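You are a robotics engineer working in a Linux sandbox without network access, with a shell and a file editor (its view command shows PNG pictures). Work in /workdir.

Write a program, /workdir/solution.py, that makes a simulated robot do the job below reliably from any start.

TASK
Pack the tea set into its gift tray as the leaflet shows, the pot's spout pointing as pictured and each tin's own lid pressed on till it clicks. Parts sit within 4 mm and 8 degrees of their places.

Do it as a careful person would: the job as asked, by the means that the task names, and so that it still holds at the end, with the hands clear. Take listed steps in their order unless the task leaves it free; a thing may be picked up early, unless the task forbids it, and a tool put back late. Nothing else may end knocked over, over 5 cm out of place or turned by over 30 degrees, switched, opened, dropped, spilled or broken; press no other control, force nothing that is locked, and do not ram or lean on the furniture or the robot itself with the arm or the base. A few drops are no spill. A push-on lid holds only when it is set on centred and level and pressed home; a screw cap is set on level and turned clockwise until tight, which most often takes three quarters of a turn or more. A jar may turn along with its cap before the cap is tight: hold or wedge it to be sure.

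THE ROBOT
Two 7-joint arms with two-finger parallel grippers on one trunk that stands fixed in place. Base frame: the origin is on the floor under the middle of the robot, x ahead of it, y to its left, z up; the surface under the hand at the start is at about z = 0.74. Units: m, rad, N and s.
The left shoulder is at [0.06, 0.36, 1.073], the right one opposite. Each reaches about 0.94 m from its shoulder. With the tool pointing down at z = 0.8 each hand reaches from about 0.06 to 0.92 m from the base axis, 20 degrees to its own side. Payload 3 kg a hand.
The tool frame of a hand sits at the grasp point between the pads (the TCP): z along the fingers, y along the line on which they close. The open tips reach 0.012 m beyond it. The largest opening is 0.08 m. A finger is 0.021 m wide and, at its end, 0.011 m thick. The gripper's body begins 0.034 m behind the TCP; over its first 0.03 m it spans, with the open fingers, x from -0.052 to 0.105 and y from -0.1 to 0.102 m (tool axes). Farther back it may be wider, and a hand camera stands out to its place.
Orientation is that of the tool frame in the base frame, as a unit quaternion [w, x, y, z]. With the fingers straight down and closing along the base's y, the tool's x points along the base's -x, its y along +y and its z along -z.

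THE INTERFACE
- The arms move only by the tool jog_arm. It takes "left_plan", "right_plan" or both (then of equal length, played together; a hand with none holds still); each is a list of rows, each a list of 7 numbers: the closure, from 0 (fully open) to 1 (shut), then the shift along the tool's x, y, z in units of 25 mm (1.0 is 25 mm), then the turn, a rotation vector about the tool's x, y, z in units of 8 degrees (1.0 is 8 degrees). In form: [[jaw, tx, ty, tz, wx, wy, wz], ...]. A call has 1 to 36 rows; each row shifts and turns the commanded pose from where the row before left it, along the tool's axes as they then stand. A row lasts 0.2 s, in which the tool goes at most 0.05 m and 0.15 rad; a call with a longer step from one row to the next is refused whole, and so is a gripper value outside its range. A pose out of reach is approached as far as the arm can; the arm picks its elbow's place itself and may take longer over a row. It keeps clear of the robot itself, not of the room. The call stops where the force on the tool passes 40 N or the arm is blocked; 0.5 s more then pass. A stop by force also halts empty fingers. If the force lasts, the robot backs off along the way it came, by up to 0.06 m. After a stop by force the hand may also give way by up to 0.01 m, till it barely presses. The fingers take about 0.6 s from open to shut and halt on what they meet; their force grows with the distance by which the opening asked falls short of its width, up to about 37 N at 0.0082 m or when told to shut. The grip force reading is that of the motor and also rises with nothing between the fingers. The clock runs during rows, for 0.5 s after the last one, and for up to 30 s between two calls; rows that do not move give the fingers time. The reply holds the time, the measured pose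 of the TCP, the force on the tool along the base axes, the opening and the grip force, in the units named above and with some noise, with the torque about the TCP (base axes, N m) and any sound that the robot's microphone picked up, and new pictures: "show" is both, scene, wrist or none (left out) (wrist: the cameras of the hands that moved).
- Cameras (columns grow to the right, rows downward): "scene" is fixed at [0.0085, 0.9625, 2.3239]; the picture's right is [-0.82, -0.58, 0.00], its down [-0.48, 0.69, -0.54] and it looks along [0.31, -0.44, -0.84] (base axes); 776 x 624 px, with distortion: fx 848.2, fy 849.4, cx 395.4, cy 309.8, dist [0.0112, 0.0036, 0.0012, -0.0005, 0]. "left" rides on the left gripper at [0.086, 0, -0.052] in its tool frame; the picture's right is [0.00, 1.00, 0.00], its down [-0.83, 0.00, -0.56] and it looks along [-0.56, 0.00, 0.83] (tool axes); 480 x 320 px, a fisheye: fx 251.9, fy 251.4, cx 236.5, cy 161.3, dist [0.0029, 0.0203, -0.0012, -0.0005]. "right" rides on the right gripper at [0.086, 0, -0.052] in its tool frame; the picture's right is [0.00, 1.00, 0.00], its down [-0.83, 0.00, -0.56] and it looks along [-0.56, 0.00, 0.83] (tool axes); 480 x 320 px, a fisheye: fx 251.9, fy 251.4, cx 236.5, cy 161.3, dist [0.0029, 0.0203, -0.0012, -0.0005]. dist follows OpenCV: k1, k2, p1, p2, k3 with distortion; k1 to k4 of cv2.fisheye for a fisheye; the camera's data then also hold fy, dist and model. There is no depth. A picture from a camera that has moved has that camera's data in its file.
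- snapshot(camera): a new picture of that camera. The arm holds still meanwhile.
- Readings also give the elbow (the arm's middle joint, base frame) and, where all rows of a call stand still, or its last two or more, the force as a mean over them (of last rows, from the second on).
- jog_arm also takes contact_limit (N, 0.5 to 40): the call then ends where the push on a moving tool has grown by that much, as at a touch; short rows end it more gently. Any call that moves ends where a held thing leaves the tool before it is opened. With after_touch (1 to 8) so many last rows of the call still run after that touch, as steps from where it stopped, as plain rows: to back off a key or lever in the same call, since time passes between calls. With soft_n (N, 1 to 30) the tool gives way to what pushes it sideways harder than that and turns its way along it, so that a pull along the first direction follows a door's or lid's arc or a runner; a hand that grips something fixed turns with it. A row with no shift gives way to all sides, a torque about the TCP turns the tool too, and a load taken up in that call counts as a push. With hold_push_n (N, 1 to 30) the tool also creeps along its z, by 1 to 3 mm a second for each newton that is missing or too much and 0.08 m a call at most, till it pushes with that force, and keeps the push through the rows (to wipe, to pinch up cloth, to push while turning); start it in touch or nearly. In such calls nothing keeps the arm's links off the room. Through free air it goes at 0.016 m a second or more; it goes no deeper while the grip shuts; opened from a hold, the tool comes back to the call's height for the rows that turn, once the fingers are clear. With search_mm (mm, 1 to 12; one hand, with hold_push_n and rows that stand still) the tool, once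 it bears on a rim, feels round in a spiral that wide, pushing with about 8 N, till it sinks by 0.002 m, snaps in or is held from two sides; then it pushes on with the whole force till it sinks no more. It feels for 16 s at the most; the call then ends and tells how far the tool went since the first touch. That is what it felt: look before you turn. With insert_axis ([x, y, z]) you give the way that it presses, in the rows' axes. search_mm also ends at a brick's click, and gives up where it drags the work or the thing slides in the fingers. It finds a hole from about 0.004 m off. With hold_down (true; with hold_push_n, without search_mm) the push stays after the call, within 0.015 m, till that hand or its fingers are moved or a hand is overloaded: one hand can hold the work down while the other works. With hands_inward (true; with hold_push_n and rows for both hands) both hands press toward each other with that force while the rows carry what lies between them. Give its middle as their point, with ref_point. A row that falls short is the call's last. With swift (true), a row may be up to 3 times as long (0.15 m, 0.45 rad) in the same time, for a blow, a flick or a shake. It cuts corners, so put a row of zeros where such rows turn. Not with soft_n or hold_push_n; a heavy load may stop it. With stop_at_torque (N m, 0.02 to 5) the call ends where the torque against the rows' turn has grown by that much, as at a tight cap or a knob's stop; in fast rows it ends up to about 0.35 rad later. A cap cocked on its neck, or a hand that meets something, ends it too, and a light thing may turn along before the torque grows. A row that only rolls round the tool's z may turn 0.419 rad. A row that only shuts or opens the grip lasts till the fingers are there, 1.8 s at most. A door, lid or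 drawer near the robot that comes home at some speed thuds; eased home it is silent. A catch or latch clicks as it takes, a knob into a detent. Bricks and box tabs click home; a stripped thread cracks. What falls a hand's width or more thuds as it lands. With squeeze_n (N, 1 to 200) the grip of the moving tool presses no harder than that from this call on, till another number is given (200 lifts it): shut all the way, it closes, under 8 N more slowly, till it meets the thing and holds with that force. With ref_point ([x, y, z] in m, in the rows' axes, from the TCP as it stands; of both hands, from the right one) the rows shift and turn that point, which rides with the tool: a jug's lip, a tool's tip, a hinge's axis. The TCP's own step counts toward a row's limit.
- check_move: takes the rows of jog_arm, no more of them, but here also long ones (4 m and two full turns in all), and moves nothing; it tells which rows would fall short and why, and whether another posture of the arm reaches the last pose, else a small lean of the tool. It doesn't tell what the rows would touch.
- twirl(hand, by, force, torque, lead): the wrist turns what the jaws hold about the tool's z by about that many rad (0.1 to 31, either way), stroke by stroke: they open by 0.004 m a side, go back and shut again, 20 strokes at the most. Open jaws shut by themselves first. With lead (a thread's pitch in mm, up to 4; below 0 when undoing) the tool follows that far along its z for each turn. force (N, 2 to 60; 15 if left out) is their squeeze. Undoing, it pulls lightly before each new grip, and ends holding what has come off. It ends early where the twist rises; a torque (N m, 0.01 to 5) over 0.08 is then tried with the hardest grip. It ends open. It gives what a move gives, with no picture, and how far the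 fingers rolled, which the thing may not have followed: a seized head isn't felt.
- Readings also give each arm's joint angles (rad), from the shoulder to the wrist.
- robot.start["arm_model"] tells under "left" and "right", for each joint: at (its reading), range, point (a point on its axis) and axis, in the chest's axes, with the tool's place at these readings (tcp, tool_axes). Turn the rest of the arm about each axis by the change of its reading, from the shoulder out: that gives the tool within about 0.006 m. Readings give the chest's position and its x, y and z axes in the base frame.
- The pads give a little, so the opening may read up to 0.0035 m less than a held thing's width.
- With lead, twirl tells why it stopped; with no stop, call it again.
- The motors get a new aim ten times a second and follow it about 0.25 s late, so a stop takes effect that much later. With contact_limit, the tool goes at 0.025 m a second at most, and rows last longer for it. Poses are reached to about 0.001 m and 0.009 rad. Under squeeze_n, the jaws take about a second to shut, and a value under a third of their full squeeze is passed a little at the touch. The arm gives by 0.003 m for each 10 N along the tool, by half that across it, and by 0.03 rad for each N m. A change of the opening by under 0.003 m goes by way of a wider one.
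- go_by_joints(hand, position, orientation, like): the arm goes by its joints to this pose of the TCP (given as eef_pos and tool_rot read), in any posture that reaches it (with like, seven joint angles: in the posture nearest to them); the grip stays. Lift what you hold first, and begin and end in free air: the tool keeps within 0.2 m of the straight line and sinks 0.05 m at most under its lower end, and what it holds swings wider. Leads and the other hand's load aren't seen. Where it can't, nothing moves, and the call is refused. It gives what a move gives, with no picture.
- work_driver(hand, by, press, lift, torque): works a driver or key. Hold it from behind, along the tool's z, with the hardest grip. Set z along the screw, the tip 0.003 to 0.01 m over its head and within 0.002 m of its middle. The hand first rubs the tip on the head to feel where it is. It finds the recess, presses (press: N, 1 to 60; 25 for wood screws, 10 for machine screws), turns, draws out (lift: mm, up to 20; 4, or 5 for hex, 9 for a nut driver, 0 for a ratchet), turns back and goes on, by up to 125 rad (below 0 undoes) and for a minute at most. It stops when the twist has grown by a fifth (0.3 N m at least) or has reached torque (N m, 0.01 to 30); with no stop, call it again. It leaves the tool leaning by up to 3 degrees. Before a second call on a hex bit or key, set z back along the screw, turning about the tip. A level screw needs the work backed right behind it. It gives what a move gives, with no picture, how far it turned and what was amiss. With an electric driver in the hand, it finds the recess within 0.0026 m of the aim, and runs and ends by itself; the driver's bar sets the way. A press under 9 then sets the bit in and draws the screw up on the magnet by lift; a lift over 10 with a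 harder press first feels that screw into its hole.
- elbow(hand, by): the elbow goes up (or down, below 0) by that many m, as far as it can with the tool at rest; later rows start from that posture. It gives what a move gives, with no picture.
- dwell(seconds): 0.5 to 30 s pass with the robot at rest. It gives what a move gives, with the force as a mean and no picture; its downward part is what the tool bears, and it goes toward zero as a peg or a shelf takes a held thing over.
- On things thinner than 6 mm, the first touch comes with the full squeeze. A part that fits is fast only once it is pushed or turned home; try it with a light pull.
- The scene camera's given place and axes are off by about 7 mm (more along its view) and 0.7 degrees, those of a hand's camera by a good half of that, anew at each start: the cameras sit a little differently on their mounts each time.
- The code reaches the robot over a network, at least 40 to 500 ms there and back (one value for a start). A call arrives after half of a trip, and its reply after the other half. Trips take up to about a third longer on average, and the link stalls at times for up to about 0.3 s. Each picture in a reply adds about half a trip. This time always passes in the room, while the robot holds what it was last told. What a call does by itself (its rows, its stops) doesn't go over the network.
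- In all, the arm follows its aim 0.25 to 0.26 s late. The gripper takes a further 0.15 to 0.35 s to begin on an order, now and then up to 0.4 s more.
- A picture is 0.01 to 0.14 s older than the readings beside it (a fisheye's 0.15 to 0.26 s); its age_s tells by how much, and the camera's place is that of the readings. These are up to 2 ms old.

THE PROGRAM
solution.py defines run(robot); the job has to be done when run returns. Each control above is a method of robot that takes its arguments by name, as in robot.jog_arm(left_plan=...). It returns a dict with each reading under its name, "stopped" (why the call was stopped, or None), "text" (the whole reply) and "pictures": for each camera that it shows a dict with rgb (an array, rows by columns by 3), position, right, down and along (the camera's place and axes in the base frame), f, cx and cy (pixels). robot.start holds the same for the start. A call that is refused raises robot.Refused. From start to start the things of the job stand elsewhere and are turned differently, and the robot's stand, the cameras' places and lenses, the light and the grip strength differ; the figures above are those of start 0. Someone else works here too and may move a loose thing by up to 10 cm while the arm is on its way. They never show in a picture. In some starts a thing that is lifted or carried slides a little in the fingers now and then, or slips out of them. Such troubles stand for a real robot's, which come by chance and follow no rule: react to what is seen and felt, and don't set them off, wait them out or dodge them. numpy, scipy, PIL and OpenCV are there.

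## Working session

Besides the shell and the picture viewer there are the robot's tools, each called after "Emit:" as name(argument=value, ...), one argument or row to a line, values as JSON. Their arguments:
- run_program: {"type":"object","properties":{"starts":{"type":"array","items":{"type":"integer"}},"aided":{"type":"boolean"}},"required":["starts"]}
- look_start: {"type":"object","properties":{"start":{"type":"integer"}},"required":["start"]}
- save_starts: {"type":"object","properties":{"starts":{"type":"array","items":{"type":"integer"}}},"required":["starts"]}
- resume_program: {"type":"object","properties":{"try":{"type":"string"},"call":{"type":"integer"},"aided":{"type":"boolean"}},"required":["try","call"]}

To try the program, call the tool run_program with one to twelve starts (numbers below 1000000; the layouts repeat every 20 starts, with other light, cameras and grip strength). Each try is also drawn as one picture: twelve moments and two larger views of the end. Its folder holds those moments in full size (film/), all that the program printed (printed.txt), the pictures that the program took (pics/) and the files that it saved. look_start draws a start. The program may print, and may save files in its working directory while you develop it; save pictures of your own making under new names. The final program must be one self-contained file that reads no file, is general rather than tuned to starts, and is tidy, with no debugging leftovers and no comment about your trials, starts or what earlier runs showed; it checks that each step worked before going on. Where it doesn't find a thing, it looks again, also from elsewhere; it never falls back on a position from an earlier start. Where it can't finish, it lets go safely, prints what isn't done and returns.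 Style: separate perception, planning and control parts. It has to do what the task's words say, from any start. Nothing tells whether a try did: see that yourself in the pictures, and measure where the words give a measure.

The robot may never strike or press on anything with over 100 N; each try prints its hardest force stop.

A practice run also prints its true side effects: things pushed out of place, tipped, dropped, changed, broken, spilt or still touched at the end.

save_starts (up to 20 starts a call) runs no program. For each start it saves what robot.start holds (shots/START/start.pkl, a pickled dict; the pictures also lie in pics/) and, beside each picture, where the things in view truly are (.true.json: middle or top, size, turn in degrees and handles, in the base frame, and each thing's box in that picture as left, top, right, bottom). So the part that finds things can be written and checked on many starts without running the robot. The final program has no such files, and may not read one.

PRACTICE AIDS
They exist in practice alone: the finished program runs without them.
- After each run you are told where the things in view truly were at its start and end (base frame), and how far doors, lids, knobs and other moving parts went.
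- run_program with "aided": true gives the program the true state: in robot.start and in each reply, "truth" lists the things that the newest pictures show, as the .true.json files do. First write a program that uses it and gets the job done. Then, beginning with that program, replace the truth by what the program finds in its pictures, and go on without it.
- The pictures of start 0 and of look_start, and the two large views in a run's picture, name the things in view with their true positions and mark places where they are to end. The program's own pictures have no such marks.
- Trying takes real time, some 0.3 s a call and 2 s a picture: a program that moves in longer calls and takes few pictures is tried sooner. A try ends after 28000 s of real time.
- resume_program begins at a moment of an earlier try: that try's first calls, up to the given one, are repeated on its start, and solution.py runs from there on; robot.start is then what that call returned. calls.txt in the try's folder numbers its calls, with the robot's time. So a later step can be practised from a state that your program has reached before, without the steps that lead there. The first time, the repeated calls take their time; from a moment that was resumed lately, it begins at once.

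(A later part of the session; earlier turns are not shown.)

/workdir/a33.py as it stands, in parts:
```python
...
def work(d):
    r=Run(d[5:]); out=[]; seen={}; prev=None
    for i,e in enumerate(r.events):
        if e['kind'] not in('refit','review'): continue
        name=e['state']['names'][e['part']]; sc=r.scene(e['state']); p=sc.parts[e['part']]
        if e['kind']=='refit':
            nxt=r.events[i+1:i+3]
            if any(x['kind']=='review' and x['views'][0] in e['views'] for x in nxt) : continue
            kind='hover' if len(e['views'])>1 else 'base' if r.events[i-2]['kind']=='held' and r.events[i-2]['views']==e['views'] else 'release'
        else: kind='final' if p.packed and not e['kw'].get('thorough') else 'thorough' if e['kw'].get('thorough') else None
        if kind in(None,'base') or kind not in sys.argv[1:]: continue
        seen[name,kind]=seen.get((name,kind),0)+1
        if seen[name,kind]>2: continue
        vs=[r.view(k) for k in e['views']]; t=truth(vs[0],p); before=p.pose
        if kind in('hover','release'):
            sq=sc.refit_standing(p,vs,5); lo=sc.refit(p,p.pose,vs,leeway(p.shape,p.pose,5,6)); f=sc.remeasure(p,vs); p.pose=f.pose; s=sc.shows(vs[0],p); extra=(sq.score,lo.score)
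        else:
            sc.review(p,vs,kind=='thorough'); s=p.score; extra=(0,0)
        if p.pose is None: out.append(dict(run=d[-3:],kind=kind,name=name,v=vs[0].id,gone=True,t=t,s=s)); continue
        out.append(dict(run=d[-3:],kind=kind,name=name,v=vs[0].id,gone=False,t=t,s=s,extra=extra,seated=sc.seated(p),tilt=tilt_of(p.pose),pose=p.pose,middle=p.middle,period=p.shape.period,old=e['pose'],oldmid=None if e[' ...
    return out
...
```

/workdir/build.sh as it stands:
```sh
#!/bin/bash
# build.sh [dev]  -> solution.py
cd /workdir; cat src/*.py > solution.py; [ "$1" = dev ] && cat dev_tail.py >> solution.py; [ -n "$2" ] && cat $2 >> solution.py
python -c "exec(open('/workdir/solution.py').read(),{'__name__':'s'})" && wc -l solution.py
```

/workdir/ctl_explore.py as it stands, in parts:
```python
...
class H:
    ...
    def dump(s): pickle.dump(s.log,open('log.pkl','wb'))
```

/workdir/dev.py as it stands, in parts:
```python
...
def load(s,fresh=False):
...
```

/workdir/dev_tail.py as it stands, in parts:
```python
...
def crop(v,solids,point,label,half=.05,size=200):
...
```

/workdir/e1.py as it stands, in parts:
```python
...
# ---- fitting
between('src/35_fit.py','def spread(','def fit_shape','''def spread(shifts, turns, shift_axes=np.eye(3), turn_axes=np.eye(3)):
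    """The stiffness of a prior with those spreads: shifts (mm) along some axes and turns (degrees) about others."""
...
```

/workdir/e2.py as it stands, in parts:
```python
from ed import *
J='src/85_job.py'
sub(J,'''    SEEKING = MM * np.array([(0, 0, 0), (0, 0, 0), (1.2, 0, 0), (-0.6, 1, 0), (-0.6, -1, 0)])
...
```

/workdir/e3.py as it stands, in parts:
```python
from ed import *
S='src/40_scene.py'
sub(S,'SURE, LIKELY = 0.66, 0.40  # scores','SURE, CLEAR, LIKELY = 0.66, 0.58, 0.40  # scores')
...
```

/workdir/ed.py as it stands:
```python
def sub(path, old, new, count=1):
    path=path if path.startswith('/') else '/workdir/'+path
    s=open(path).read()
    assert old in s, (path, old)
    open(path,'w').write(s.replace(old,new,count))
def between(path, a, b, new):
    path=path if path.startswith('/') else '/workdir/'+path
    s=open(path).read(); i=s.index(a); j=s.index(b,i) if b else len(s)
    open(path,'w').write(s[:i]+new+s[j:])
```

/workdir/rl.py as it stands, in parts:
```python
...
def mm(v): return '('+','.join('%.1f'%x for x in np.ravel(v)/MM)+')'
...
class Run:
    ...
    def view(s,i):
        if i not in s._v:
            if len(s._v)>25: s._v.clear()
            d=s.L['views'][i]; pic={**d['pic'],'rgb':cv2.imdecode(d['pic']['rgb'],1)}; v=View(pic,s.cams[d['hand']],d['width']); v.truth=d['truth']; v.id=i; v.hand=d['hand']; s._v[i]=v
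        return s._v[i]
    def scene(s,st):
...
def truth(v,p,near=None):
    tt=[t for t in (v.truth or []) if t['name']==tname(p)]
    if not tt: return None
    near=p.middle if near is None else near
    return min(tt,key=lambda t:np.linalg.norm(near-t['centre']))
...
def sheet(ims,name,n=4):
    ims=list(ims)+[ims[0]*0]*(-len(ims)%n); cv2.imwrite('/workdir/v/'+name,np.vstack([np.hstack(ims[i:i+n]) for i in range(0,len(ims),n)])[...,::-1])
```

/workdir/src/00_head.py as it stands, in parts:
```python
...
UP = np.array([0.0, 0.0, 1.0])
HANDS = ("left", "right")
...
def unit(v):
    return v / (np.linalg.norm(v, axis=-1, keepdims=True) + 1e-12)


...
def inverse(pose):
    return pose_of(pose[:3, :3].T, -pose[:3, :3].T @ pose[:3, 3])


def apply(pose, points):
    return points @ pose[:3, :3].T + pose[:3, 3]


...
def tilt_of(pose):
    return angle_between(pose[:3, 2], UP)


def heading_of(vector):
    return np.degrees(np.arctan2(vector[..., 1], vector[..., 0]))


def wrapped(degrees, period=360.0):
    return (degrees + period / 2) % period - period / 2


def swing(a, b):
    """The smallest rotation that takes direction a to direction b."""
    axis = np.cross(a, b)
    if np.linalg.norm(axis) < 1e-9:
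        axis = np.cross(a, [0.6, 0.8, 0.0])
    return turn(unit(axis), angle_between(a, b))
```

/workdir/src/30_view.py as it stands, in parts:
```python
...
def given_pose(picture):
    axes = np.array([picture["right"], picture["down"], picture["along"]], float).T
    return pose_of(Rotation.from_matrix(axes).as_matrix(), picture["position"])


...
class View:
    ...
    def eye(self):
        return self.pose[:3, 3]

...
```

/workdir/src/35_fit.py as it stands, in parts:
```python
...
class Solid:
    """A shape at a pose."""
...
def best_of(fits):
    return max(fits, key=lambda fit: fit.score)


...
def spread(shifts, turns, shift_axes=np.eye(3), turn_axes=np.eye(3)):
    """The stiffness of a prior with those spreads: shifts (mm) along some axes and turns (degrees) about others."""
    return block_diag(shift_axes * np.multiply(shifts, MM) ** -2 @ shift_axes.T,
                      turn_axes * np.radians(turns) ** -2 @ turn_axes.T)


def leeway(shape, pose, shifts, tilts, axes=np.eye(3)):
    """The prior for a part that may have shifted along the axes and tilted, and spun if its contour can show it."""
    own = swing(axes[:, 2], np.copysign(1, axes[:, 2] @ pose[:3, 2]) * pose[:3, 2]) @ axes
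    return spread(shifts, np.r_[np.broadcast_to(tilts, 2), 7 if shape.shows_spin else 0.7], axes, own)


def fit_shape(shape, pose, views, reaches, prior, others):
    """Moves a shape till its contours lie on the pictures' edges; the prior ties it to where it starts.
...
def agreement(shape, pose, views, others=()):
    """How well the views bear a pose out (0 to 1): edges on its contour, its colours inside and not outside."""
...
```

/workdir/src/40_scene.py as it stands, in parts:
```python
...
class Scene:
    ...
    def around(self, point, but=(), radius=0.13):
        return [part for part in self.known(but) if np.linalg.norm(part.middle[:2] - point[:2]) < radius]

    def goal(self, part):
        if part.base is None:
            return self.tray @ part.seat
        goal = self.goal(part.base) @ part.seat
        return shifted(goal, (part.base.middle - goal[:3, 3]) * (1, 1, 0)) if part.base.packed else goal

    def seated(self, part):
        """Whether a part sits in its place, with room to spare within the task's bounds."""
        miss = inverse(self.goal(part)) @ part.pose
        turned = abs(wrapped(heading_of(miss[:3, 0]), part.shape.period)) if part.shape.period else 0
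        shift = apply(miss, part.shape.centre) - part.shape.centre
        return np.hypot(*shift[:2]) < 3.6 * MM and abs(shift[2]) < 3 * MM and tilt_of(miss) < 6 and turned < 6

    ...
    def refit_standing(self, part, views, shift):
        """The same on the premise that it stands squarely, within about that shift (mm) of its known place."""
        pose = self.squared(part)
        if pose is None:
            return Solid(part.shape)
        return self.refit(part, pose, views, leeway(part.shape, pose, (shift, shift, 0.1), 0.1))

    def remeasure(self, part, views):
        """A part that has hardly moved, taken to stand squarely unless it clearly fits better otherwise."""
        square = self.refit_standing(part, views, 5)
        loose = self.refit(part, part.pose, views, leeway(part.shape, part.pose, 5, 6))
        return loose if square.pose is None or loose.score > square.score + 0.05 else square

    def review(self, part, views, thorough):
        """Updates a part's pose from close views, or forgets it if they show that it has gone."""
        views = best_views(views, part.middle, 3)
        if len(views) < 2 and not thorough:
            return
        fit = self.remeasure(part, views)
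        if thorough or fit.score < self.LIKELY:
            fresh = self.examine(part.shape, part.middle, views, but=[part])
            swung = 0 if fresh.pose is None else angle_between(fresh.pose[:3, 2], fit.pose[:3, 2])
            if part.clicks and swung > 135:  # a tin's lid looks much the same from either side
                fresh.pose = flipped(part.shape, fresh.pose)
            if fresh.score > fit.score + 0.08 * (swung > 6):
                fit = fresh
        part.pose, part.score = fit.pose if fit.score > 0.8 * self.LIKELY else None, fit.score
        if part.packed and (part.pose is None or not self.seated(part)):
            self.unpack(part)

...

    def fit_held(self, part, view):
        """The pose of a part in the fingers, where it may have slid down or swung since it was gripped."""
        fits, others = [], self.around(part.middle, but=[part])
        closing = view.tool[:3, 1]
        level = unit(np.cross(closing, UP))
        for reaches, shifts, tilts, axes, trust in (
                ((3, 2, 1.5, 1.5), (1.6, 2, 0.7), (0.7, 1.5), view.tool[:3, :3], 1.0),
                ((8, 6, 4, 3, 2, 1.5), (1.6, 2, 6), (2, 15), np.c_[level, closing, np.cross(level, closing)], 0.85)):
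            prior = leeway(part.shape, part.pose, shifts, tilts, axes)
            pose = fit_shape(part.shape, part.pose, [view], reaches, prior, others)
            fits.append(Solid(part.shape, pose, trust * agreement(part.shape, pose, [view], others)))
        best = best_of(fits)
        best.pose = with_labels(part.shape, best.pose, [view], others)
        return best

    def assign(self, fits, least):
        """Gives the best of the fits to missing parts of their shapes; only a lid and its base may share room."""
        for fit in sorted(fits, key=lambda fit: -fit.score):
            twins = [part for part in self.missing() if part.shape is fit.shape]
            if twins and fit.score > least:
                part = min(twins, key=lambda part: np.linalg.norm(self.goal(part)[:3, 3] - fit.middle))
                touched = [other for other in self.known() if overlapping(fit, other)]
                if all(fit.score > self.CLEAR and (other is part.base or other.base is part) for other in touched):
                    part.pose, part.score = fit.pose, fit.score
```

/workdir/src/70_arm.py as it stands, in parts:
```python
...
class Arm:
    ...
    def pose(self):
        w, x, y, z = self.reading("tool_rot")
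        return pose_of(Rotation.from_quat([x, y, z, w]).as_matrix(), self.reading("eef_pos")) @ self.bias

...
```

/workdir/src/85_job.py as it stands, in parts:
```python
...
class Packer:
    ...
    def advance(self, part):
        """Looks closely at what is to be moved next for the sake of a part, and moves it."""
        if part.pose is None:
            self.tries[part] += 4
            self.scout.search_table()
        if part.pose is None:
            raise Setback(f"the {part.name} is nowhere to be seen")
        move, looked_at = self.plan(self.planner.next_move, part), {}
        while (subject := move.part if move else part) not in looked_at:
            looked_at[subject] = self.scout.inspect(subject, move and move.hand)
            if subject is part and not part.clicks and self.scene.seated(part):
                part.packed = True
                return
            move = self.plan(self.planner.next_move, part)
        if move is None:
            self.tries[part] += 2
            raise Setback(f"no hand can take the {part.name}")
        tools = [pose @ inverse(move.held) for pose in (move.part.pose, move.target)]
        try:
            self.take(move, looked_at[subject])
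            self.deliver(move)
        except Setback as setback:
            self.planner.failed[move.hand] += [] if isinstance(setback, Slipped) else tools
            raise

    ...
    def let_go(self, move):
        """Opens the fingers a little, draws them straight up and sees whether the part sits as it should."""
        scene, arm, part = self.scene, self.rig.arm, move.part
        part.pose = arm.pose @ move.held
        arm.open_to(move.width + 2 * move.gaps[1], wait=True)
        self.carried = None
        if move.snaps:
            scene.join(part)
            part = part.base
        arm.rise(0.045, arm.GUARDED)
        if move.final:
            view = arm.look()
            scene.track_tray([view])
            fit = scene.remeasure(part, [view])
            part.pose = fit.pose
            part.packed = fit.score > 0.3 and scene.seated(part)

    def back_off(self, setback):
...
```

View /workdir/v/a.png

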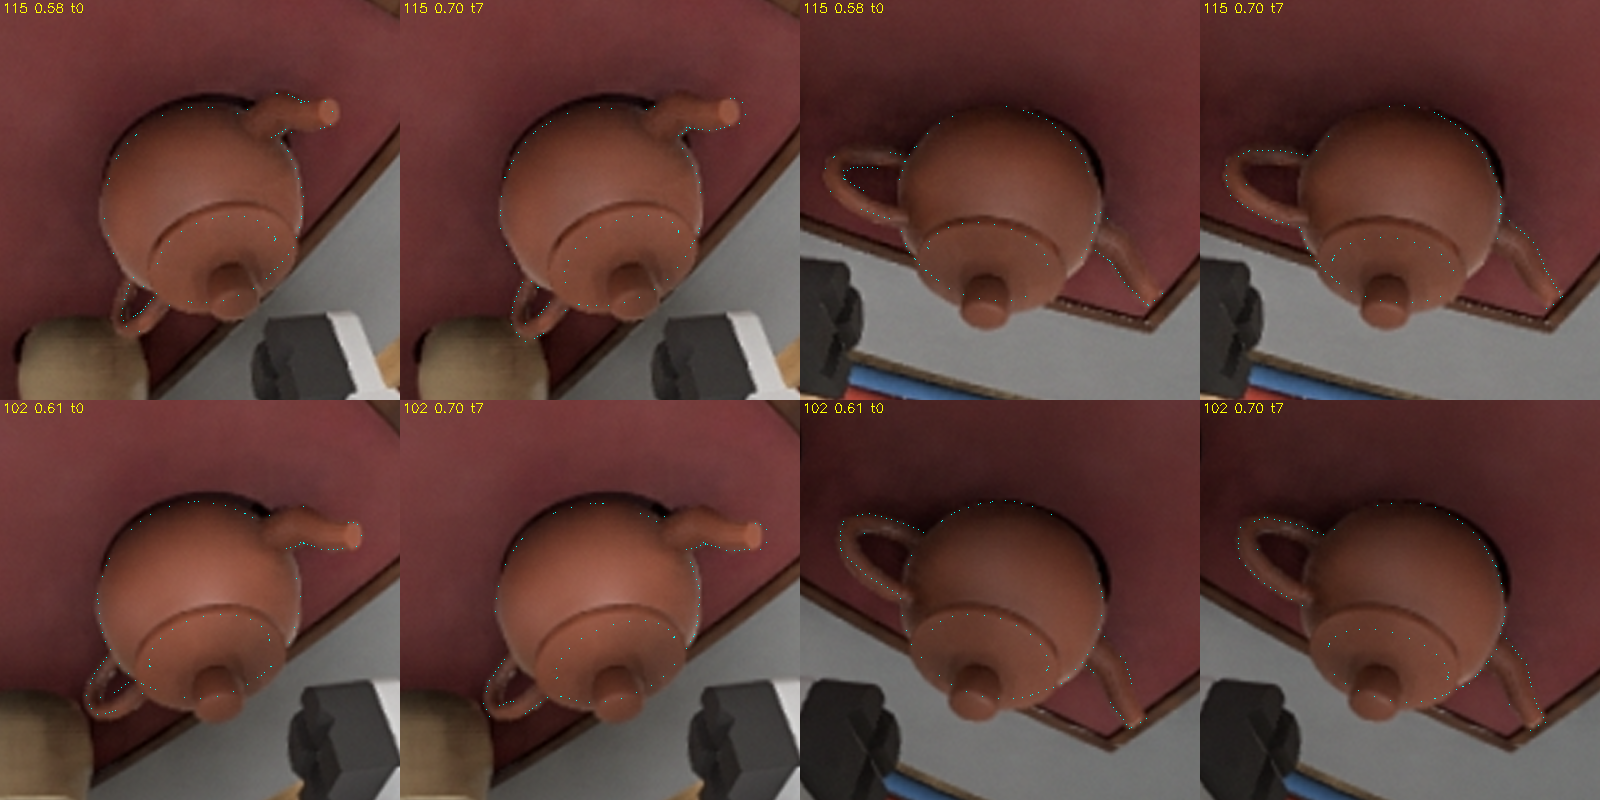

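```bash
cd /workdir; cat > e4.py <<'E'
from ed import *
S='src/40_scene.py'
sub(S,'''        square = self.refit_standing(part, views, 5)
''','''        square = self.refit_standing(part, views, 5)
        if square.pose is not None and any(lid.packed and lid.base is part for lid in self.parts):
            return square  # under its lid, a pot hardly shows a tilt; the lid does
''')
sub('src/85_job.py','''            part.pose = fit.pose
            part.packed = fit.score > 0.3 and scene.seated(part)
''','''            part.packed = fit.score > 0.3 and scene.seated(part, fit.pose)
            part.pose = fit.pose if part.packed else part.pose
''')
sub('src/85_job.py','self.scene.seated(part):','self.scene.seated(part, part.pose):')
sub(S,'not self.seated(part))','not self.seated(part, part.pose))')
sub(S,'''    def seated(self, part):
        """Whether a part sits in its place, with room to spare within the task's bounds."""
        miss = inverse(self.goal(part)) @ part.pose''','''    def seated(self, part, pose):
        """Whether a part at that pose sits in its place, with room to spare within the task's bounds."""
        miss = inverse(self.goal(part)) @ pose''')
sub('a33.py','sc.seated(p)','sc.seated(p,p.pose)')
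E
python e4.py; ./build.sh
cat > a35.py <<'E'
from rl import *
import sys, multiprocessing as mp
def carries(r):
    last=None; hov=None
    for k,e in enumerate(r.events):
        name=e['state']['names'][e['part']] if 'part' in e else None
        if e['kind']=='review': last=None
        if e['kind']=='refit' and len(e['views'])>1: hov=e['views'][0]
        if e['kind']=='held':
            if name!=last:
                V=r.L['views'][hov]; bias=inverse(V['pose'])@given_pose(V['pic'])@inverse(r.cams[V['hand']].mount)
                held0=inverse(bias)@inverse(r.view(e['views'][0]).tool)@e['state']['poses'][e['part']]; n=0
            n+=1; last=name
            if n<=2: yield e,held0,n
def work(d):
    r=Run(d[5:]); out=[]
    for e,held0,n in carries(r):
        sc=r.scene(e['state']); p=sc.parts[e['part']]; v=r.view(e['views'][0]); p.pose=v.tool@held0; t=truth(v,p)
        if not t or abs(t.get('tilt',0)-tilt_of(p.pose))>25: continue
        f=sc.fit_held(p,v); o=sc.around(p.middle,[p]); poses={'none':p.pose,'old':e['pose'],'new':f.pose}
        base=np.zeros(3)
        if p.base and p.base.packed and np.linalg.norm(p.base.middle-p.middle)<.08:
            tb=truth(v,p.base); g=sc.refit_standing(p.base,[v],2)
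            if tb and g.pose is not None: base=(g.middle-tb['centre'])*(1,1,0)
        out.append(dict(run=d[-3:],v=v.id,name=p.name,n=n,R=v.tool[:3,:3],base=base,ttilt=t.get('tilt',0),score=f.score,res={k:(apply(q,p.shape.centre)-t['centre'],f.score,tilt_of(q),wrapped(heading_of(q[:3,0])-t['yaw'],p.shape.period or 1)) for k,q in poses.items()}))
    return out
if __name__=='__main__':
    with mp.Pool(2) as P: out=sum(P.map(work,sorted(glob.glob('runs/012_*')),1),[])
    pickle.dump(out,open('cache/held.pkl','wb'))
    groups={'tinlid':lambda n:n.startswith('lid') and 'tin' in n,'potlid':lambda n:n=='lid of the pot','tin':lambda n:n.endswith('tin') and not n.startswith('lid'),'cup':lambda n:'cup' in n,**{k:(lambda n,k=k:n==k) for k in('pot','jug','tortoise','scoop')}}
    for g,f in groups.items():
        D=[d for d in out if f(d['name'])]; print(g,len(D),'scores',np.percentile([d['score'] for d in D],[0,5,50]))
        for k in D[0]['res']:
            E=np.array([(d['res'][k][0]-d['base'])*1000 for d in D]); h=np.hypot(E[:,0],E[:,1]); T=np.array([e@d['R'] for e,d in zip(E,D)]); Y=[abs(d['res'][k][3]) for d in D if d['ttilt']<10]
            print('  %5s xy med %.2f p90 %.2f max %.1f | z p90 %.1f max %.1f | tool mean'%(k,np.median(h),np.percentile(h,90),h.max(),np.percentile(abs(E[:,2]),90),abs(E[:,2]).max()),np.median(T,0),'tilterr p90 %.1f max %.1f'%tuple(np.percentile([abs(d['res'][k][2]-d['ttilt']) for d in D],[90,100])),'yaw p90 %.1f max %.1f'%tuple(np.percentile(Y,[90,100])))
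    for d in out:
        e,s,t,y=d['res']['new']
        if np.linalg.norm(e-d['base'])>.0032 or abs(t-d['ttilt'])>4 or abs(y)>4 and d['ttilt']<10: print(d['run'],d['name'],d['v'],'%.2f'%s,mm(e-d['base']),'none',mm(d['res']['none'][0]),'tilt %.0f/%.0f yaw %.0f'%(t,d['ttilt'],y))
E
time python a35.py
```

```text
2391 solution.py
tinlid 36 scores [0.42 0.5  0.78]
   none xy med 0.71 p90 1.21 max 1.6 | z p90 1.2 max 5.0 | tool mean [-0.04  0.03 -0.39] tilterr p90 1.7 max 3.0 yaw p90 0.4 max 0.5
    old xy med 0.91 p90 1.56 max 10.8 | z p90 1.7 max 10.6 | tool mean [ 0.8   0.1  -0.63] tilterr p90 1.8 max 3.9 yaw p90 0.4 max 0.5
    new xy med 0.70 p90 1.07 max 1.7 | z p90 1.2 max 1.8 | tool mean [0.48 0.1  0.19] tilterr p90 1.3 max 2.6 yaw p90 0.4 max 0.5
potlid 20 scores [0.29 0.53 0.7 ]
   none xy med 1.09 p90 2.39 max 8.3 | z p90 2.1 max 3.0 | tool mean [-0.32 -0.05 -0.41] tilterr p90 5.2 max 15.2 yaw p90 0.4 max 0.5
    old xy med 2.10 p90 3.90 max 9.8 | z p90 8.1 max 9.5 | tool mean [-3.36 -0.    3.5 ] tilterr p90 7.3 max 10.5 yaw p90 0.4 max 0.4
    new xy med 1.18 p90 2.06 max 7.3 | z p90 1.6 max 2.9 | tool mean [0.53 0.02 0.1 ] tilterr p90 1.8 max 8.8 yaw p90 0.4 max 0.5
tin 69 scores [0.42 0.47 0.63]
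   none xy med 0.66 p90 1.37 max 2.5 | z p90 1.0 max 5.5 | tool mean [-0.27 -0.01 -0.07] tilterr p90 0.8 max 3.7 yaw p90 2.9 max 4.5
    old xy med 0.73 p90 1.32 max 5.5 | z p90 1.0 max 1.5 | tool mean [0.2  0.16 0.2 ] tilterr p90 1.0 max 5.4 yaw p90 3.7 max 28.5
    new xy med 0.72 p90 1.28 max 3.6 | z p90 1.1 max 1.5 | tool mean [0.28 0.09 0.35] tilterr p90 1.2 max 5.7 yaw p90 3.5 max 27.9
cup 78 scores [0.31 0.36 0.54]
   none xy med 0.67 p90 1.12 max 3.0 | z p90 1.1 max 1.8 | tool mean [-0.05 -0.09 -0.3 ] tilterr p90 0.8 max 3.8 yaw p90 0.5 max 0.5
    old xy med 0.90 p90 2.36 max 8.2 | z p90 1.5 max 4.3 | tool mean [-0.01  0.13  0.19] tilterr p90 1.5 max 3.3 yaw p90 0.5 max 0.5
    new xy med 1.03 p90 1.90 max 5.5 | z p90 1.1 max 1.5 | tool mean [ 0.49  0.01 -0.04] tilterr p90 0.9 max 3.4 yaw p90 0.5 max 0.5
pot 12 scores [0.59 0.6  0.7 ]
   none xy med 0.89 p90 1.16 max 1.4 | z p90 1.3 max 2.2 | tool mean [-0.37  0.2  -0.71] tilterr p90 0.4 max 4.8 yaw p90 0.9 max 1.5
    old xy med 0.65 p90 1.42 max 1.9 | z p90 0.9 max 1.0 | tool mean [0.37 0.15 0.01] tilterr p90 1.0 max 3.6 yaw p90 1.0 max 1.7
    new xy med 0.74 p90 1.65 max 1.7 | z p90 0.7 max 1.4 | tool mean [ 0.42  0.22 -0.02] tilterr p90 0.9 max 3.4 yaw p90 1.1 max 2.9
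jug 14 scores [0.29 0.3  0.49]
   none xy med 0.70 p90 1.26 max 1.9 | z p90 1.6 max 2.0 | tool mean [-0.34 -0.18 -0.8 ] tilterr p90 0.7 max 0.7 yaw p90 10.2 max 11.3
    old xy med 0.93 p90 1.50 max 1.9 | z p90 1.0 max 1.1 | tool mean [ 0.81 -0.07 -0.28] tilterr p90 0.6 max 0.7 yaw p90 9.9 max 11.1
    new xy med 0.97 p90 1.57 max 1.8 | z p90 1.2 max 1.4 | tool mean [ 0.83  0.08 -0.34] tilterr p90 0.8 max 0.9 yaw p90 4.8 max 7.8
tortoise 22 scores [0.33 0.36 0.45]
   none xy med 1.38 p90 2.84 max 4.1 | z p90 0.9 max 1.2 | tool mean [-0.38 -0.19 -0.26] tilterr p90 2.3 max 12.9 yaw p90 7.5 max 9.1
    old xy med 1.29 p90 12.50 max 19.5 | z p90 8.3 max 14.1 | tool mean [-0.12 -0.24  0.04] tilterr p90 17.9 max 30.8 yaw p90 6.5 max 8.8
    new xy med 1.18 p90 1.50 max 2.4 | z p90 0.8 max 1.1 | tool mean [-0.07 -0.09 -0.12] tilterr p90 1.8 max 9.7 yaw p90 3.3 max 4.3
scoop 29 scores [0.47 0.53 0.69]
   none xy med 0.88 p90 1.70 max 1.8 | z p90 1.6 max 2.9 | tool mean [-0.68 -0.09 -0.19] tilterr p90 2.6 max 2.9 yaw p90 0.4 max 0.7
    old xy med 0.91 p90 1.25 max 1.7 | z p90 0.9 max 1.6 | tool mean [-0.16  0.03  0.43] tilterr p90 1.2 max 1.8 yaw p90 0.6 max 0.8
    new xy med 0.82 p90 1.41 max 1.7 | z p90 1.2 max 1.6 | tool mean [0.07 0.03 0.28] tilterr p90 1.2 max 1.9 yaw p90 0.6 max 0.9
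101 lid of the pot 76 0.29 (-0.3,-7.3,-0.6) none (-0.9,-8.3,0.8) tilt 90/99 yaw -0
109 jug 48 0.37 (1.0,-0.8,-0.0) none (0.2,-1.0,0.4) tilt 0/1 yaw 5
109 black tin 73 0.55 (-0.4,0.1,0.2) none (0.0,-0.1,0.9) tilt 0/0 yaw -28
110 cup 4 (blue) 147 0.43 (2.4,4.9,-1.4) none (1.2,0.9,0.7) tilt 3/0 yaw -0
110 cup 4 (blue) 148 0.56 (1.6,3.7,-0.7) none (0.8,1.3,0.5) tilt 1/3 yaw 0
112 cup 4 (blue) 133 0.49 (0.9,3.0,-1.3) none (0.9,0.7,-0.7) tilt 1/0 yaw -0
112 cup 4 (blue) 134 0.59 (0.3,3.8,-1.2) none (0.2,0.9,-0.3) tilt 1/2 yaw -0
112 black tin 163 0.69 (-0.9,-0.6,0.2) none (-0.4,-1.2,0.3) tilt 0/1 yaw 4
114 tortoise 115 0.42 (1.4,0.4,0.4) none (1.3,1.3,0.8) tilt 0/0 yaw -4
115 lid of the pot 46 0.86 (1.7,-0.2,-2.9) none (1.3,-0.5,-3.0) tilt 66/66 yaw -0
117 red tin 58 0.57 (1.2,3.4,0.5) none (1.6,2.0,-0.1) tilt 8/13 yaw -1
118 tortoise 109 0.55 (-0.3,-0.3,-0.5) none (-2.7,1.4,1.1) tilt 3/13 yaw -1
118 tortoise 110 0.55 (-1.2,-0.1,-0.3) none (-3.7,1.8,0.7) tilt 1/10 yaw 0
118 cup 5 (white) 148 0.43 (1.3,-2.9,0.6) none (1.4,-2.7,0.6) tilt 2/2 yaw -0
119 jug 45 0.62 (-1.3,0.8,0.6) none (-0.1,0.0,0.9) tilt 0/0 yaw 8
119 green tin 59 0.70 (0.8,0.7,-1.1) none (1.0,-0.7,-0.1) tilt 7/12 yaw -0
119 green tin 60 0.69 (0.1,0.9,-1.5) none (0.4,-0.3,-0.1) tilt 11/17 yaw -0
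real	1m28.866s
user	2m46.291s
sys	0m3.414s
```

```bash
cd /workdir; cat > a36.py <<'E'
from a35 import *
ims=[]
for run,vi in(('110',147),('112',133),('109',73),('119',45),('109',48),('118',109)):
    r=Run('012_start'+run); e,h,n=next(x for x in carries(r) if x[0]['views'][0]==vi)
    sc=r.scene(e['state']); p=sc.parts[e['part']]; v=r.view(vi); p.pose=v.tool@h; f=sc.fit_held(p,v); o=sc.around(p.middle,[p])
    ims+=[crop(v,[p],p.middle,'none %.2f'%agreement(p.shape,p.pose,[v],o),half=.045,size=400),crop(v,[f],p.middle,'%s %.2f'%(run,f.score),half=.045,size=400)]
sheet(ims,'a.png')
out=pickle.load(open('cache/held.pkl','rb'))
for run in sorted({d['run'] for d in out}):
    r=Run('012_start'+run)
    for h in HANDS:
        D=[d for d in out if d['run']==run and d['n']==1 and r.L['views'][d['v']]['hand']==h and d['name']!='tortoise']
        if len(D)>3: print(run,h[0],len(D),*[(k,np.median([d['res'][k][0]*1000@d['R'] for d in D],0)) for k in('none','new')])
E
python a36.py
```

```text
101 l 8 ('none', array([-0.43, -0.32, -1.3 ])) ('new', array([ 0.5 , -0.23, -0.96]))
101 r 9 ('none', array([0.74, 0.06, 0.  ])) ('new', array([1.25, 0.03, 0.18]))
102 l 9 ('none', array([ 0.72, -0.25, -0.25])) ('new', array([0.63, 0.29, 0.01]))
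102 r 9 ('none', array([0.36, 0.13, 0.05])) ('new', array([0.96, 0.21, 0.35]))
109 l 10 ('none', array([-0.54,  0.09, -0.15])) ('new', array([ 0.14, -0.24,  0.13]))
109 r 8 ('none', array([ 0.05, -0.09, -0.82])) ('new', array([ 0.53,  0.18, -0.44]))
110 l 12 ('none', array([-0.29, -0.05, -0.79])) ('new', array([ 0.33, -0.33, -0.6 ]))
110 r 8 ('none', array([ 0.18, -0.07, -1.07])) ('new', array([ 0.98,  0.5 , -0.52]))
112 l 13 ('none', array([ 0.22, -0.37, -0.48])) ('new', array([ 0.66, -0.03,  0.17]))
112 r 4 ('none', array([ 0.44,  0.4 , -0.56])) ('new', array([ 0.99,  0.74, -0.15]))
113 l 12 ('none', array([ 0.25, -0.05, -0.36])) ('new', array([ 0.92, -0.12, -0.1 ]))
113 r 6 ('none', array([-0.04,  0.1 , -0.12])) ('new', array([ 0.78, -0.42,  0.33]))
114 l 11 ('none', array([-0.64,  0.14, -0.53])) ('new', array([-0.13,  0.52,  0.03]))
114 r 7 ('none', array([-0.36, -0.13,  0.48])) ('new', array([ 0.38, -0.2 ,  0.54]))
115 l 9 ('none', array([-0.3 , -0.12, -0.61])) ('new', array([ 0.81,  0.03, -0.06]))
115 r 8 ('none', array([-0.25,  0.2 , -0.04])) ('new', array([ 0.46, -0.22,  0.48]))
116 l 11 ('none', array([-0.5 , -0.05, -0.53])) ('new', array([-0.  , -0.05, -0.55]))
116 r 7 ('none', array([ 0.05, -0.31,  0.07])) ('new', array([0.54, 0.12, 0.52]))
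117 l 17 ('none', array([-0.43, -0.01,  0.62])) ('new', array([-0.32, -0.05,  0.69]))
118 l 11 ('none', array([-0.07,  0.09, -0.17])) ('new', array([0.6 , 0.55, 0.16]))
118 r 5 ('none', array([-0.57, -0.08, -0.19])) ('new', array([0.25, 0.95, 0.34]))
119 l 11 ('none', array([ 0.24, -0.11, -0.42])) ('new', array([ 1.29, -0.01, -0.24]))
119 r 7 ('none', array([-0.2 ,  0.21, -0.26])) ('new', array([0.15, 0.22, 0.32]))
```

View /workdir/v/a.png

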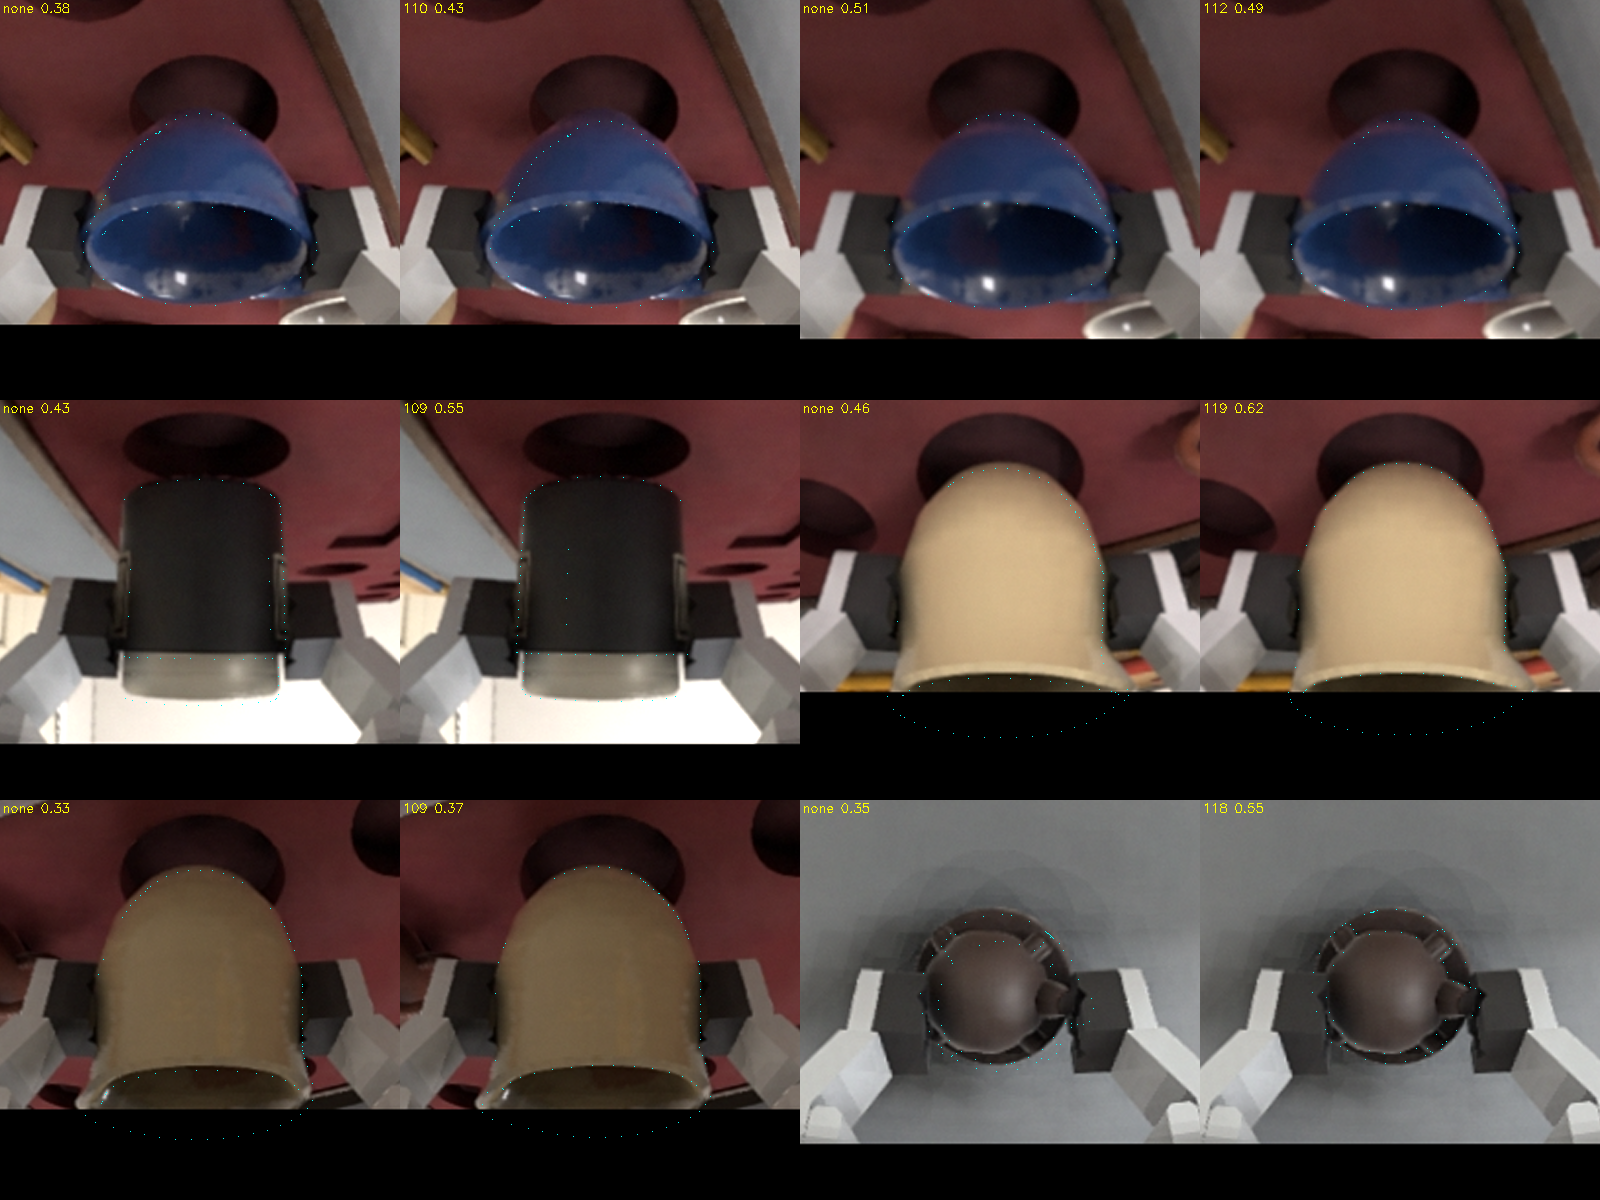

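```bash
cd /workdir; cat > a37.py <<'E'
from a35 import *
def fh(sc,p,v,r0,s0,t0,spin,s1,t1,trust,chain=True):
    o=sc.around(p.middle,[p]); closing=v.tool[:3,1]; level=unit(np.cross(closing,UP)); pose=p.pose; fits=[]
    for reaches,shifts,tilts,axes,tr in((r0,s0,t0,v.tool[:3,:3],1),((8,6,4,3,2,1.5),s1,t1,np.c_[level,closing,np.cross(level,closing)],trust)):
        own=swing(axes[:,2],np.copysign(1,axes[:,2]@pose[:3,2])*pose[:3,2])@axes
        q=fit_shape(p.shape,pose,[v],reaches,spread(shifts,np.r_[tilts,spin if p.shape.shows_spin else .7],axes,own),o)
        fits.append(Solid(p.shape,q,tr*agreement(p.shape,q,[v],o)))
        if chain: pose=q
    b=best_of(fits); b.slid=b is fits[1]; return b
VAR={'A':((2,2,1.5,1.5),(.8,1,.5),(.7,1.5),2,(.5,.2,6),(.7,15),.85),
     'B':((2,2,1.5,1.5),(.3,.5,.2),(.4,1),1.5,(.4,.15,6),(.5,15),.85),
     'C':((2,1.5,1.5),(.15,.3,.15),(.3,.7),1,(.3,.15,6),(.5,15),.8)}
def work(d):
    r=Run(d[5:]); out=[]
    for e,held0,n in carries(r):
        sc=r.scene(e['state']); p=sc.parts[e['part']]; v=r.view(e['views'][0]); p.pose=v.tool@held0; t=truth(v,p)
        if not t or abs(t.get('tilt',0)-tilt_of(p.pose))>25: continue
        fs={'none':p,**{k:fh(sc,p,v,*a) for k,a in VAR.items()}}
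        base=np.zeros(3)
        if p.base and p.base.packed and np.linalg.norm(p.base.middle-p.middle)<.08:
            tb=truth(v,p.base); g=sc.refit_standing(p.base,[v],2)
            if tb and g.pose is not None: base=(g.middle-tb['centre'])*(1,1,0)
        out.append(dict(run=d[-3:],v=v.id,name=p.name,n=n,R=v.tool[:3,:3],base=base,ttilt=t.get('tilt',0),res={k:(f.middle-t['centre'],f.score,tilt_of(f.pose),wrapped(heading_of(f.pose[:3,0])-t['yaw'],p.shape.period or 1),getattr(f,'slid',0)) for k,f in fs.items()}))
    return out
if __name__=='__main__':
    with mp.Pool(2) as P: out=sum(P.map(work,sorted(glob.glob('runs/012_*')),1),[])
    pickle.dump(out,open('cache/held.pkl','wb'))
    groups={'tinlid':lambda n:n.startswith('lid') and 'tin' in n,'potlid':lambda n:n=='lid of the pot','tin':lambda n:n.endswith('tin') and not n.startswith('lid'),'cup':lambda n:'cup' in n,**{k:(lambda n,k=k:n==k) for k in('pot','jug','tortoise','scoop')}}
    for g,f in groups.items():
        D=[d for d in out if f(d['name'])]; print(g,len(D))
        for k in D[0]['res']:
            E=np.array([(d['res'][k][0]-d['base'])*1000 for d in D]); h=np.hypot(E[:,0],E[:,1]); T=np.array([e@d['R'] for e,d in zip(E,D)]); Y=[abs(d['res'][k][3]) for d in D if d['ttilt']<10]
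            print('  %5s xy med %.2f p90 %.2f max %.1f | z p90 %.1f max %.1f |'%(k,np.median(h),np.percentile(h,90),h.max(),np.percentile(abs(E[:,2]),90),abs(E[:,2]).max()),np.median(T,0),'tilt p90 %.1f max %.1f'%tuple(np.percentile([abs(d['res'][k][2]-d['ttilt']) for d in D],[90,100])),'yaw p90 %.1f max %.1f'%tuple(np.percentile(Y,[90,100])),'slid',sum(d['res'][k][4] for d in D),'min %.2f'%min(d['res'][k][1] for d in D))
E
time python a37.py
```

```text
tinlid 36
   none xy med 0.71 p90 1.21 max 1.6 | z p90 1.2 max 5.0 | [-0.04  0.03 -0.39] tilt p90 1.7 max 3.0 yaw p90 0.4 max 0.5 slid 0 min 0.00
      A xy med 0.70 p90 1.03 max 1.7 | z p90 1.1 max 2.1 | [0.42 0.06 0.12] tilt p90 1.2 max 3.4 yaw p90 0.4 max 0.5 slid 2 min 0.41
      B xy med 0.63 p90 1.00 max 1.1 | z p90 1.1 max 1.9 | [ 0.1  -0.02 -0.16] tilt p90 1.3 max 3.5 yaw p90 0.4 max 0.5 slid 3 min 0.41
      C xy med 0.67 p90 1.07 max 1.3 | z p90 1.1 max 1.9 | [-0.03 -0.06 -0.21] tilt p90 1.5 max 3.7 yaw p90 0.4 max 0.5 slid 3 min 0.42
potlid 20
   none xy med 1.09 p90 2.39 max 8.3 | z p90 2.1 max 3.0 | [-0.32 -0.05 -0.41] tilt p90 5.2 max 15.2 yaw p90 0.4 max 0.5 slid 0 min 0.00
      A xy med 1.02 p90 1.74 max 7.6 | z p90 1.7 max 2.9 | [0.48 0.05 0.03] tilt p90 1.8 max 9.1 yaw p90 0.4 max 0.5 slid 0 min 0.28
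      B xy med 0.81 p90 1.92 max 8.2 | z p90 2.9 max 3.7 | [-0.08 -0.07  0.12] tilt p90 2.4 max 3.7 yaw p90 0.4 max 0.5 slid 4 min 0.27
      C xy med 0.92 p90 1.94 max 8.2 | z p90 3.0 max 4.0 | [-0.29 -0.15 -0.02] tilt p90 3.2 max 8.8 yaw p90 0.4 max 0.5 slid 6 min 0.25
tin 69
   none xy med 0.66 p90 1.37 max 2.5 | z p90 1.0 max 5.5 | [-0.27 -0.01 -0.07] tilt p90 0.8 max 3.7 yaw p90 2.9 max 4.5 slid 0 min 0.00
      A xy med 0.71 p90 1.24 max 3.0 | z p90 1.0 max 1.5 | [0.17 0.11 0.28] tilt p90 1.2 max 5.5 yaw p90 2.6 max 4.0 slid 4 min 0.43
      B xy med 0.66 p90 1.31 max 2.6 | z p90 0.9 max 1.6 | [-0.19  0.09  0.07] tilt p90 1.2 max 5.4 yaw p90 2.5 max 4.1 slid 4 min 0.41
      C xy med 0.66 p90 1.31 max 2.5 | z p90 1.0 max 1.7 | [-0.27  0.05  0.05] tilt p90 1.1 max 5.2 yaw p90 2.5 max 4.2 slid 4 min 0.40
cup 78
   none xy med 0.67 p90 1.12 max 3.0 | z p90 1.1 max 1.8 | [-0.05 -0.09 -0.3 ] tilt p90 0.8 max 3.8 yaw p90 0.5 max 0.5 slid 0 min 0.00
      A xy med 0.87 p90 1.55 max 3.2 | z p90 0.9 max 1.5 | [ 0.3  -0.03 -0.12] tilt p90 0.8 max 1.3 yaw p90 0.5 max 0.5 slid 0 min 0.30
      B xy med 0.73 p90 1.21 max 3.1 | z p90 0.9 max 1.7 | [ 0.04 -0.05 -0.23] tilt p90 0.8 max 2.4 yaw p90 0.5 max 0.5 slid 0 min 0.29
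      C xy med 0.67 p90 1.13 max 3.1 | z p90 1.0 max 1.7 | [ 0.01 -0.07 -0.26] tilt p90 0.8 max 2.7 yaw p90 0.5 max 0.5 slid 0 min 0.29
pot 12
   none xy med 0.89 p90 1.16 max 1.4 | z p90 1.3 max 2.2 | [-0.37  0.2  -0.71] tilt p90 0.4 max 4.8 yaw p90 0.9 max 1.5 slid 0 min 0.00
      A xy med 0.75 p90 1.54 max 1.6 | z p90 0.8 max 1.6 | [ 0.25  0.22 -0.11] tilt p90 1.2 max 3.2 yaw p90 1.4 max 2.4 slid 0 min 0.60
      B xy med 0.85 p90 1.22 max 1.5 | z p90 1.1 max 2.0 | [-0.1   0.12 -0.48] tilt p90 1.8 max 4.0 yaw p90 1.2 max 2.4 slid 0 min 0.52
      C xy med 0.85 p90 1.16 max 1.3 | z p90 1.3 max 2.1 | [-0.28  0.12 -0.44] tilt p90 1.6 max 3.3 yaw p90 1.3 max 2.3 slid 1 min 0.47
jug 14
   none xy med 0.70 p90 1.26 max 1.9 | z p90 1.6 max 2.0 | [-0.34 -0.18 -0.8 ] tilt p90 0.7 max 0.7 yaw p90 10.2 max 11.3 slid 0 min 0.00
      A xy med 0.79 p90 1.45 max 1.6 | z p90 1.2 max 1.3 | [ 0.54  0.01 -0.37] tilt p90 0.8 max 0.9 yaw p90 9.0 max 9.6 slid 0 min 0.25
      B xy med 0.58 p90 1.28 max 1.4 | z p90 1.4 max 1.7 | [ 0.03 -0.12  0.11] tilt p90 1.2 max 1.4 yaw p90 9.1 max 10.0 slid 6 min 0.26
      C xy med 0.71 p90 1.24 max 1.7 | z p90 1.6 max 1.8 | [-0.23 -0.18  0.2 ] tilt p90 1.4 max 1.5 yaw p90 9.7 max 10.7 slid 6 min 0.25
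tortoise 22
   none xy med 1.38 p90 2.84 max 4.1 | z p90 0.9 max 1.2 | [-0.38 -0.19 -0.26] tilt p90 2.3 max 12.9 yaw p90 7.5 max 9.1 slid 0 min 0.00
      A xy med 1.22 p90 1.89 max 3.2 | z p90 0.9 max 1.3 | [-0.08 -0.15 -0.17] tilt p90 1.7 max 10.9 yaw p90 5.4 max 8.2 slid 0 min 0.32
      B xy med 1.19 p90 2.47 max 3.7 | z p90 0.9 max 6.5 | [-0.27 -0.26 -0.06] tilt p90 2.4 max 8.9 yaw p90 6.3 max 8.6 slid 2 min 0.30
      C xy med 1.17 p90 2.70 max 4.0 | z p90 0.9 max 1.1 | [-0.35 -0.26 -0.21] tilt p90 2.5 max 12.6 yaw p90 6.9 max 8.7 slid 0 min 0.30
scoop 29
   none xy med 0.88 p90 1.70 max 1.8 | z p90 1.6 max 2.9 | [-0.68 -0.09 -0.19] tilt p90 2.6 max 2.9 yaw p90 0.4 max 0.7 slid 0 min 0.00
      A xy med 0.81 p90 1.24 max 1.5 | z p90 1.1 max 1.8 | [-0.1   0.02  0.31] tilt p90 1.3 max 1.9 yaw p90 0.6 max 0.9 slid 4 min 0.46
      B xy med 0.80 p90 1.22 max 1.5 | z p90 1.3 max 2.0 | [-0.43 -0.04  0.38] tilt p90 1.5 max 1.7 yaw p90 0.6 max 0.9 slid 9 min 0.41
      C xy med 0.76 p90 1.55 max 1.7 | z p90 1.2 max 1.8 | [-0.51  0.04  0.29] tilt p90 1.5 max 1.9 yaw p90 0.8 max 0.9 slid 6 min 0.40
real	1m43.692s
user	3m16.586s
sys	0m2.911s
```

```bash
cd /workdir; cat > e5.py <<'E'
from ed import *
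S='src/40_scene.py'
between(S,'    def fit_held','    def assign','''    def fit_held(self, part, view):
        """The pose of a part in the fingers: much as it was gripped, or else slid down or swung between the pads."""
        shape, others = part.shape, self.around(part.middle, but=[part])
        closing = view.tool[:3, 1]
        level = unit(np.cross(closing, UP))
        firm = fit_shape(shape, part.pose, [view], (2, 2, 1.5, 1.5),
                         leeway(shape, part.pose, (0.5, 0.7, 0.4), (0.6, 1.3), view.tool[:3, :3], spin=3.5), others)
        axes = np.c_[level, closing, np.cross(level, closing)]
        slid = fit_shape(shape, firm, [view], (8, 6, 4, 3, 2, 1.5),
                         leeway(shape, firm, (0.5, 0.2, 6), (0.7, 15), axes, spin=1), others)
        return best_of([Solid(shape, pose, trust * agreement(shape, pose, [view], others))
                        for pose, trust in ((firm, 1.0), (slid, 0.85))])

''')
sub('src/35_fit.py','tilts, axes=np.eye(3)):\n    """The prior for','tilts, axes=np.eye(3), spin=7):\n    """The prior for')
sub('src/35_fit.py','2), 7 if shape.shows_spin','2), spin if shape.shows_spin')
E
python e5.py; ./build.sh; (timeout 570 python a33.py hover > cache/hover.txt 2>&1; cat cache/hover.txt)
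```

```text
2389 solution.py
== hover 247 score pct [0.28 0.39 0.65 0.73]
   new xy [0.65 1.18 1.71] z [0.32 1.03 1.67]
   old xy [0.68 1.23 1.86] z [0.33 1.05 2.28]
   101 lid of the pot v49 0.44 [0.   0.42] seated False (-0.4,0.6,15.7) tilt 178/0 yaw 0 (0.3,0.7,-8.3)
   101 lid of the black tin v152 0.28 [0.63 0.65] seated False  tilt 0/None yaw 0 
   109 lid of the red tin v101 0.41 [0.   0.49] seated False  tilt 37/163 yaw 0 (-1.8,0.3,6.0)
   112 black tin v66 0.28 [0.   0.49] seated False  tilt 89/90 yaw 0 (0.3,-1.1,0.1)
   112 black tin v69 0.26 [0.   0.49] seated False  tilt 88/90 yaw 0 (0.5,-1.1,-0.2)
   112 lid of the black tin v169 0.20 [0.   0.62] seated False  tilt 2/None yaw 0 
   115 lid of the black tin v95 0.28 [0.62 0.64] seated False  tilt 0/None yaw 0 
   116 green tin v71 0.28 [0.   0.56] seated False  tilt 91/90 yaw 0 (-0.2,0.8,-0.2)
```

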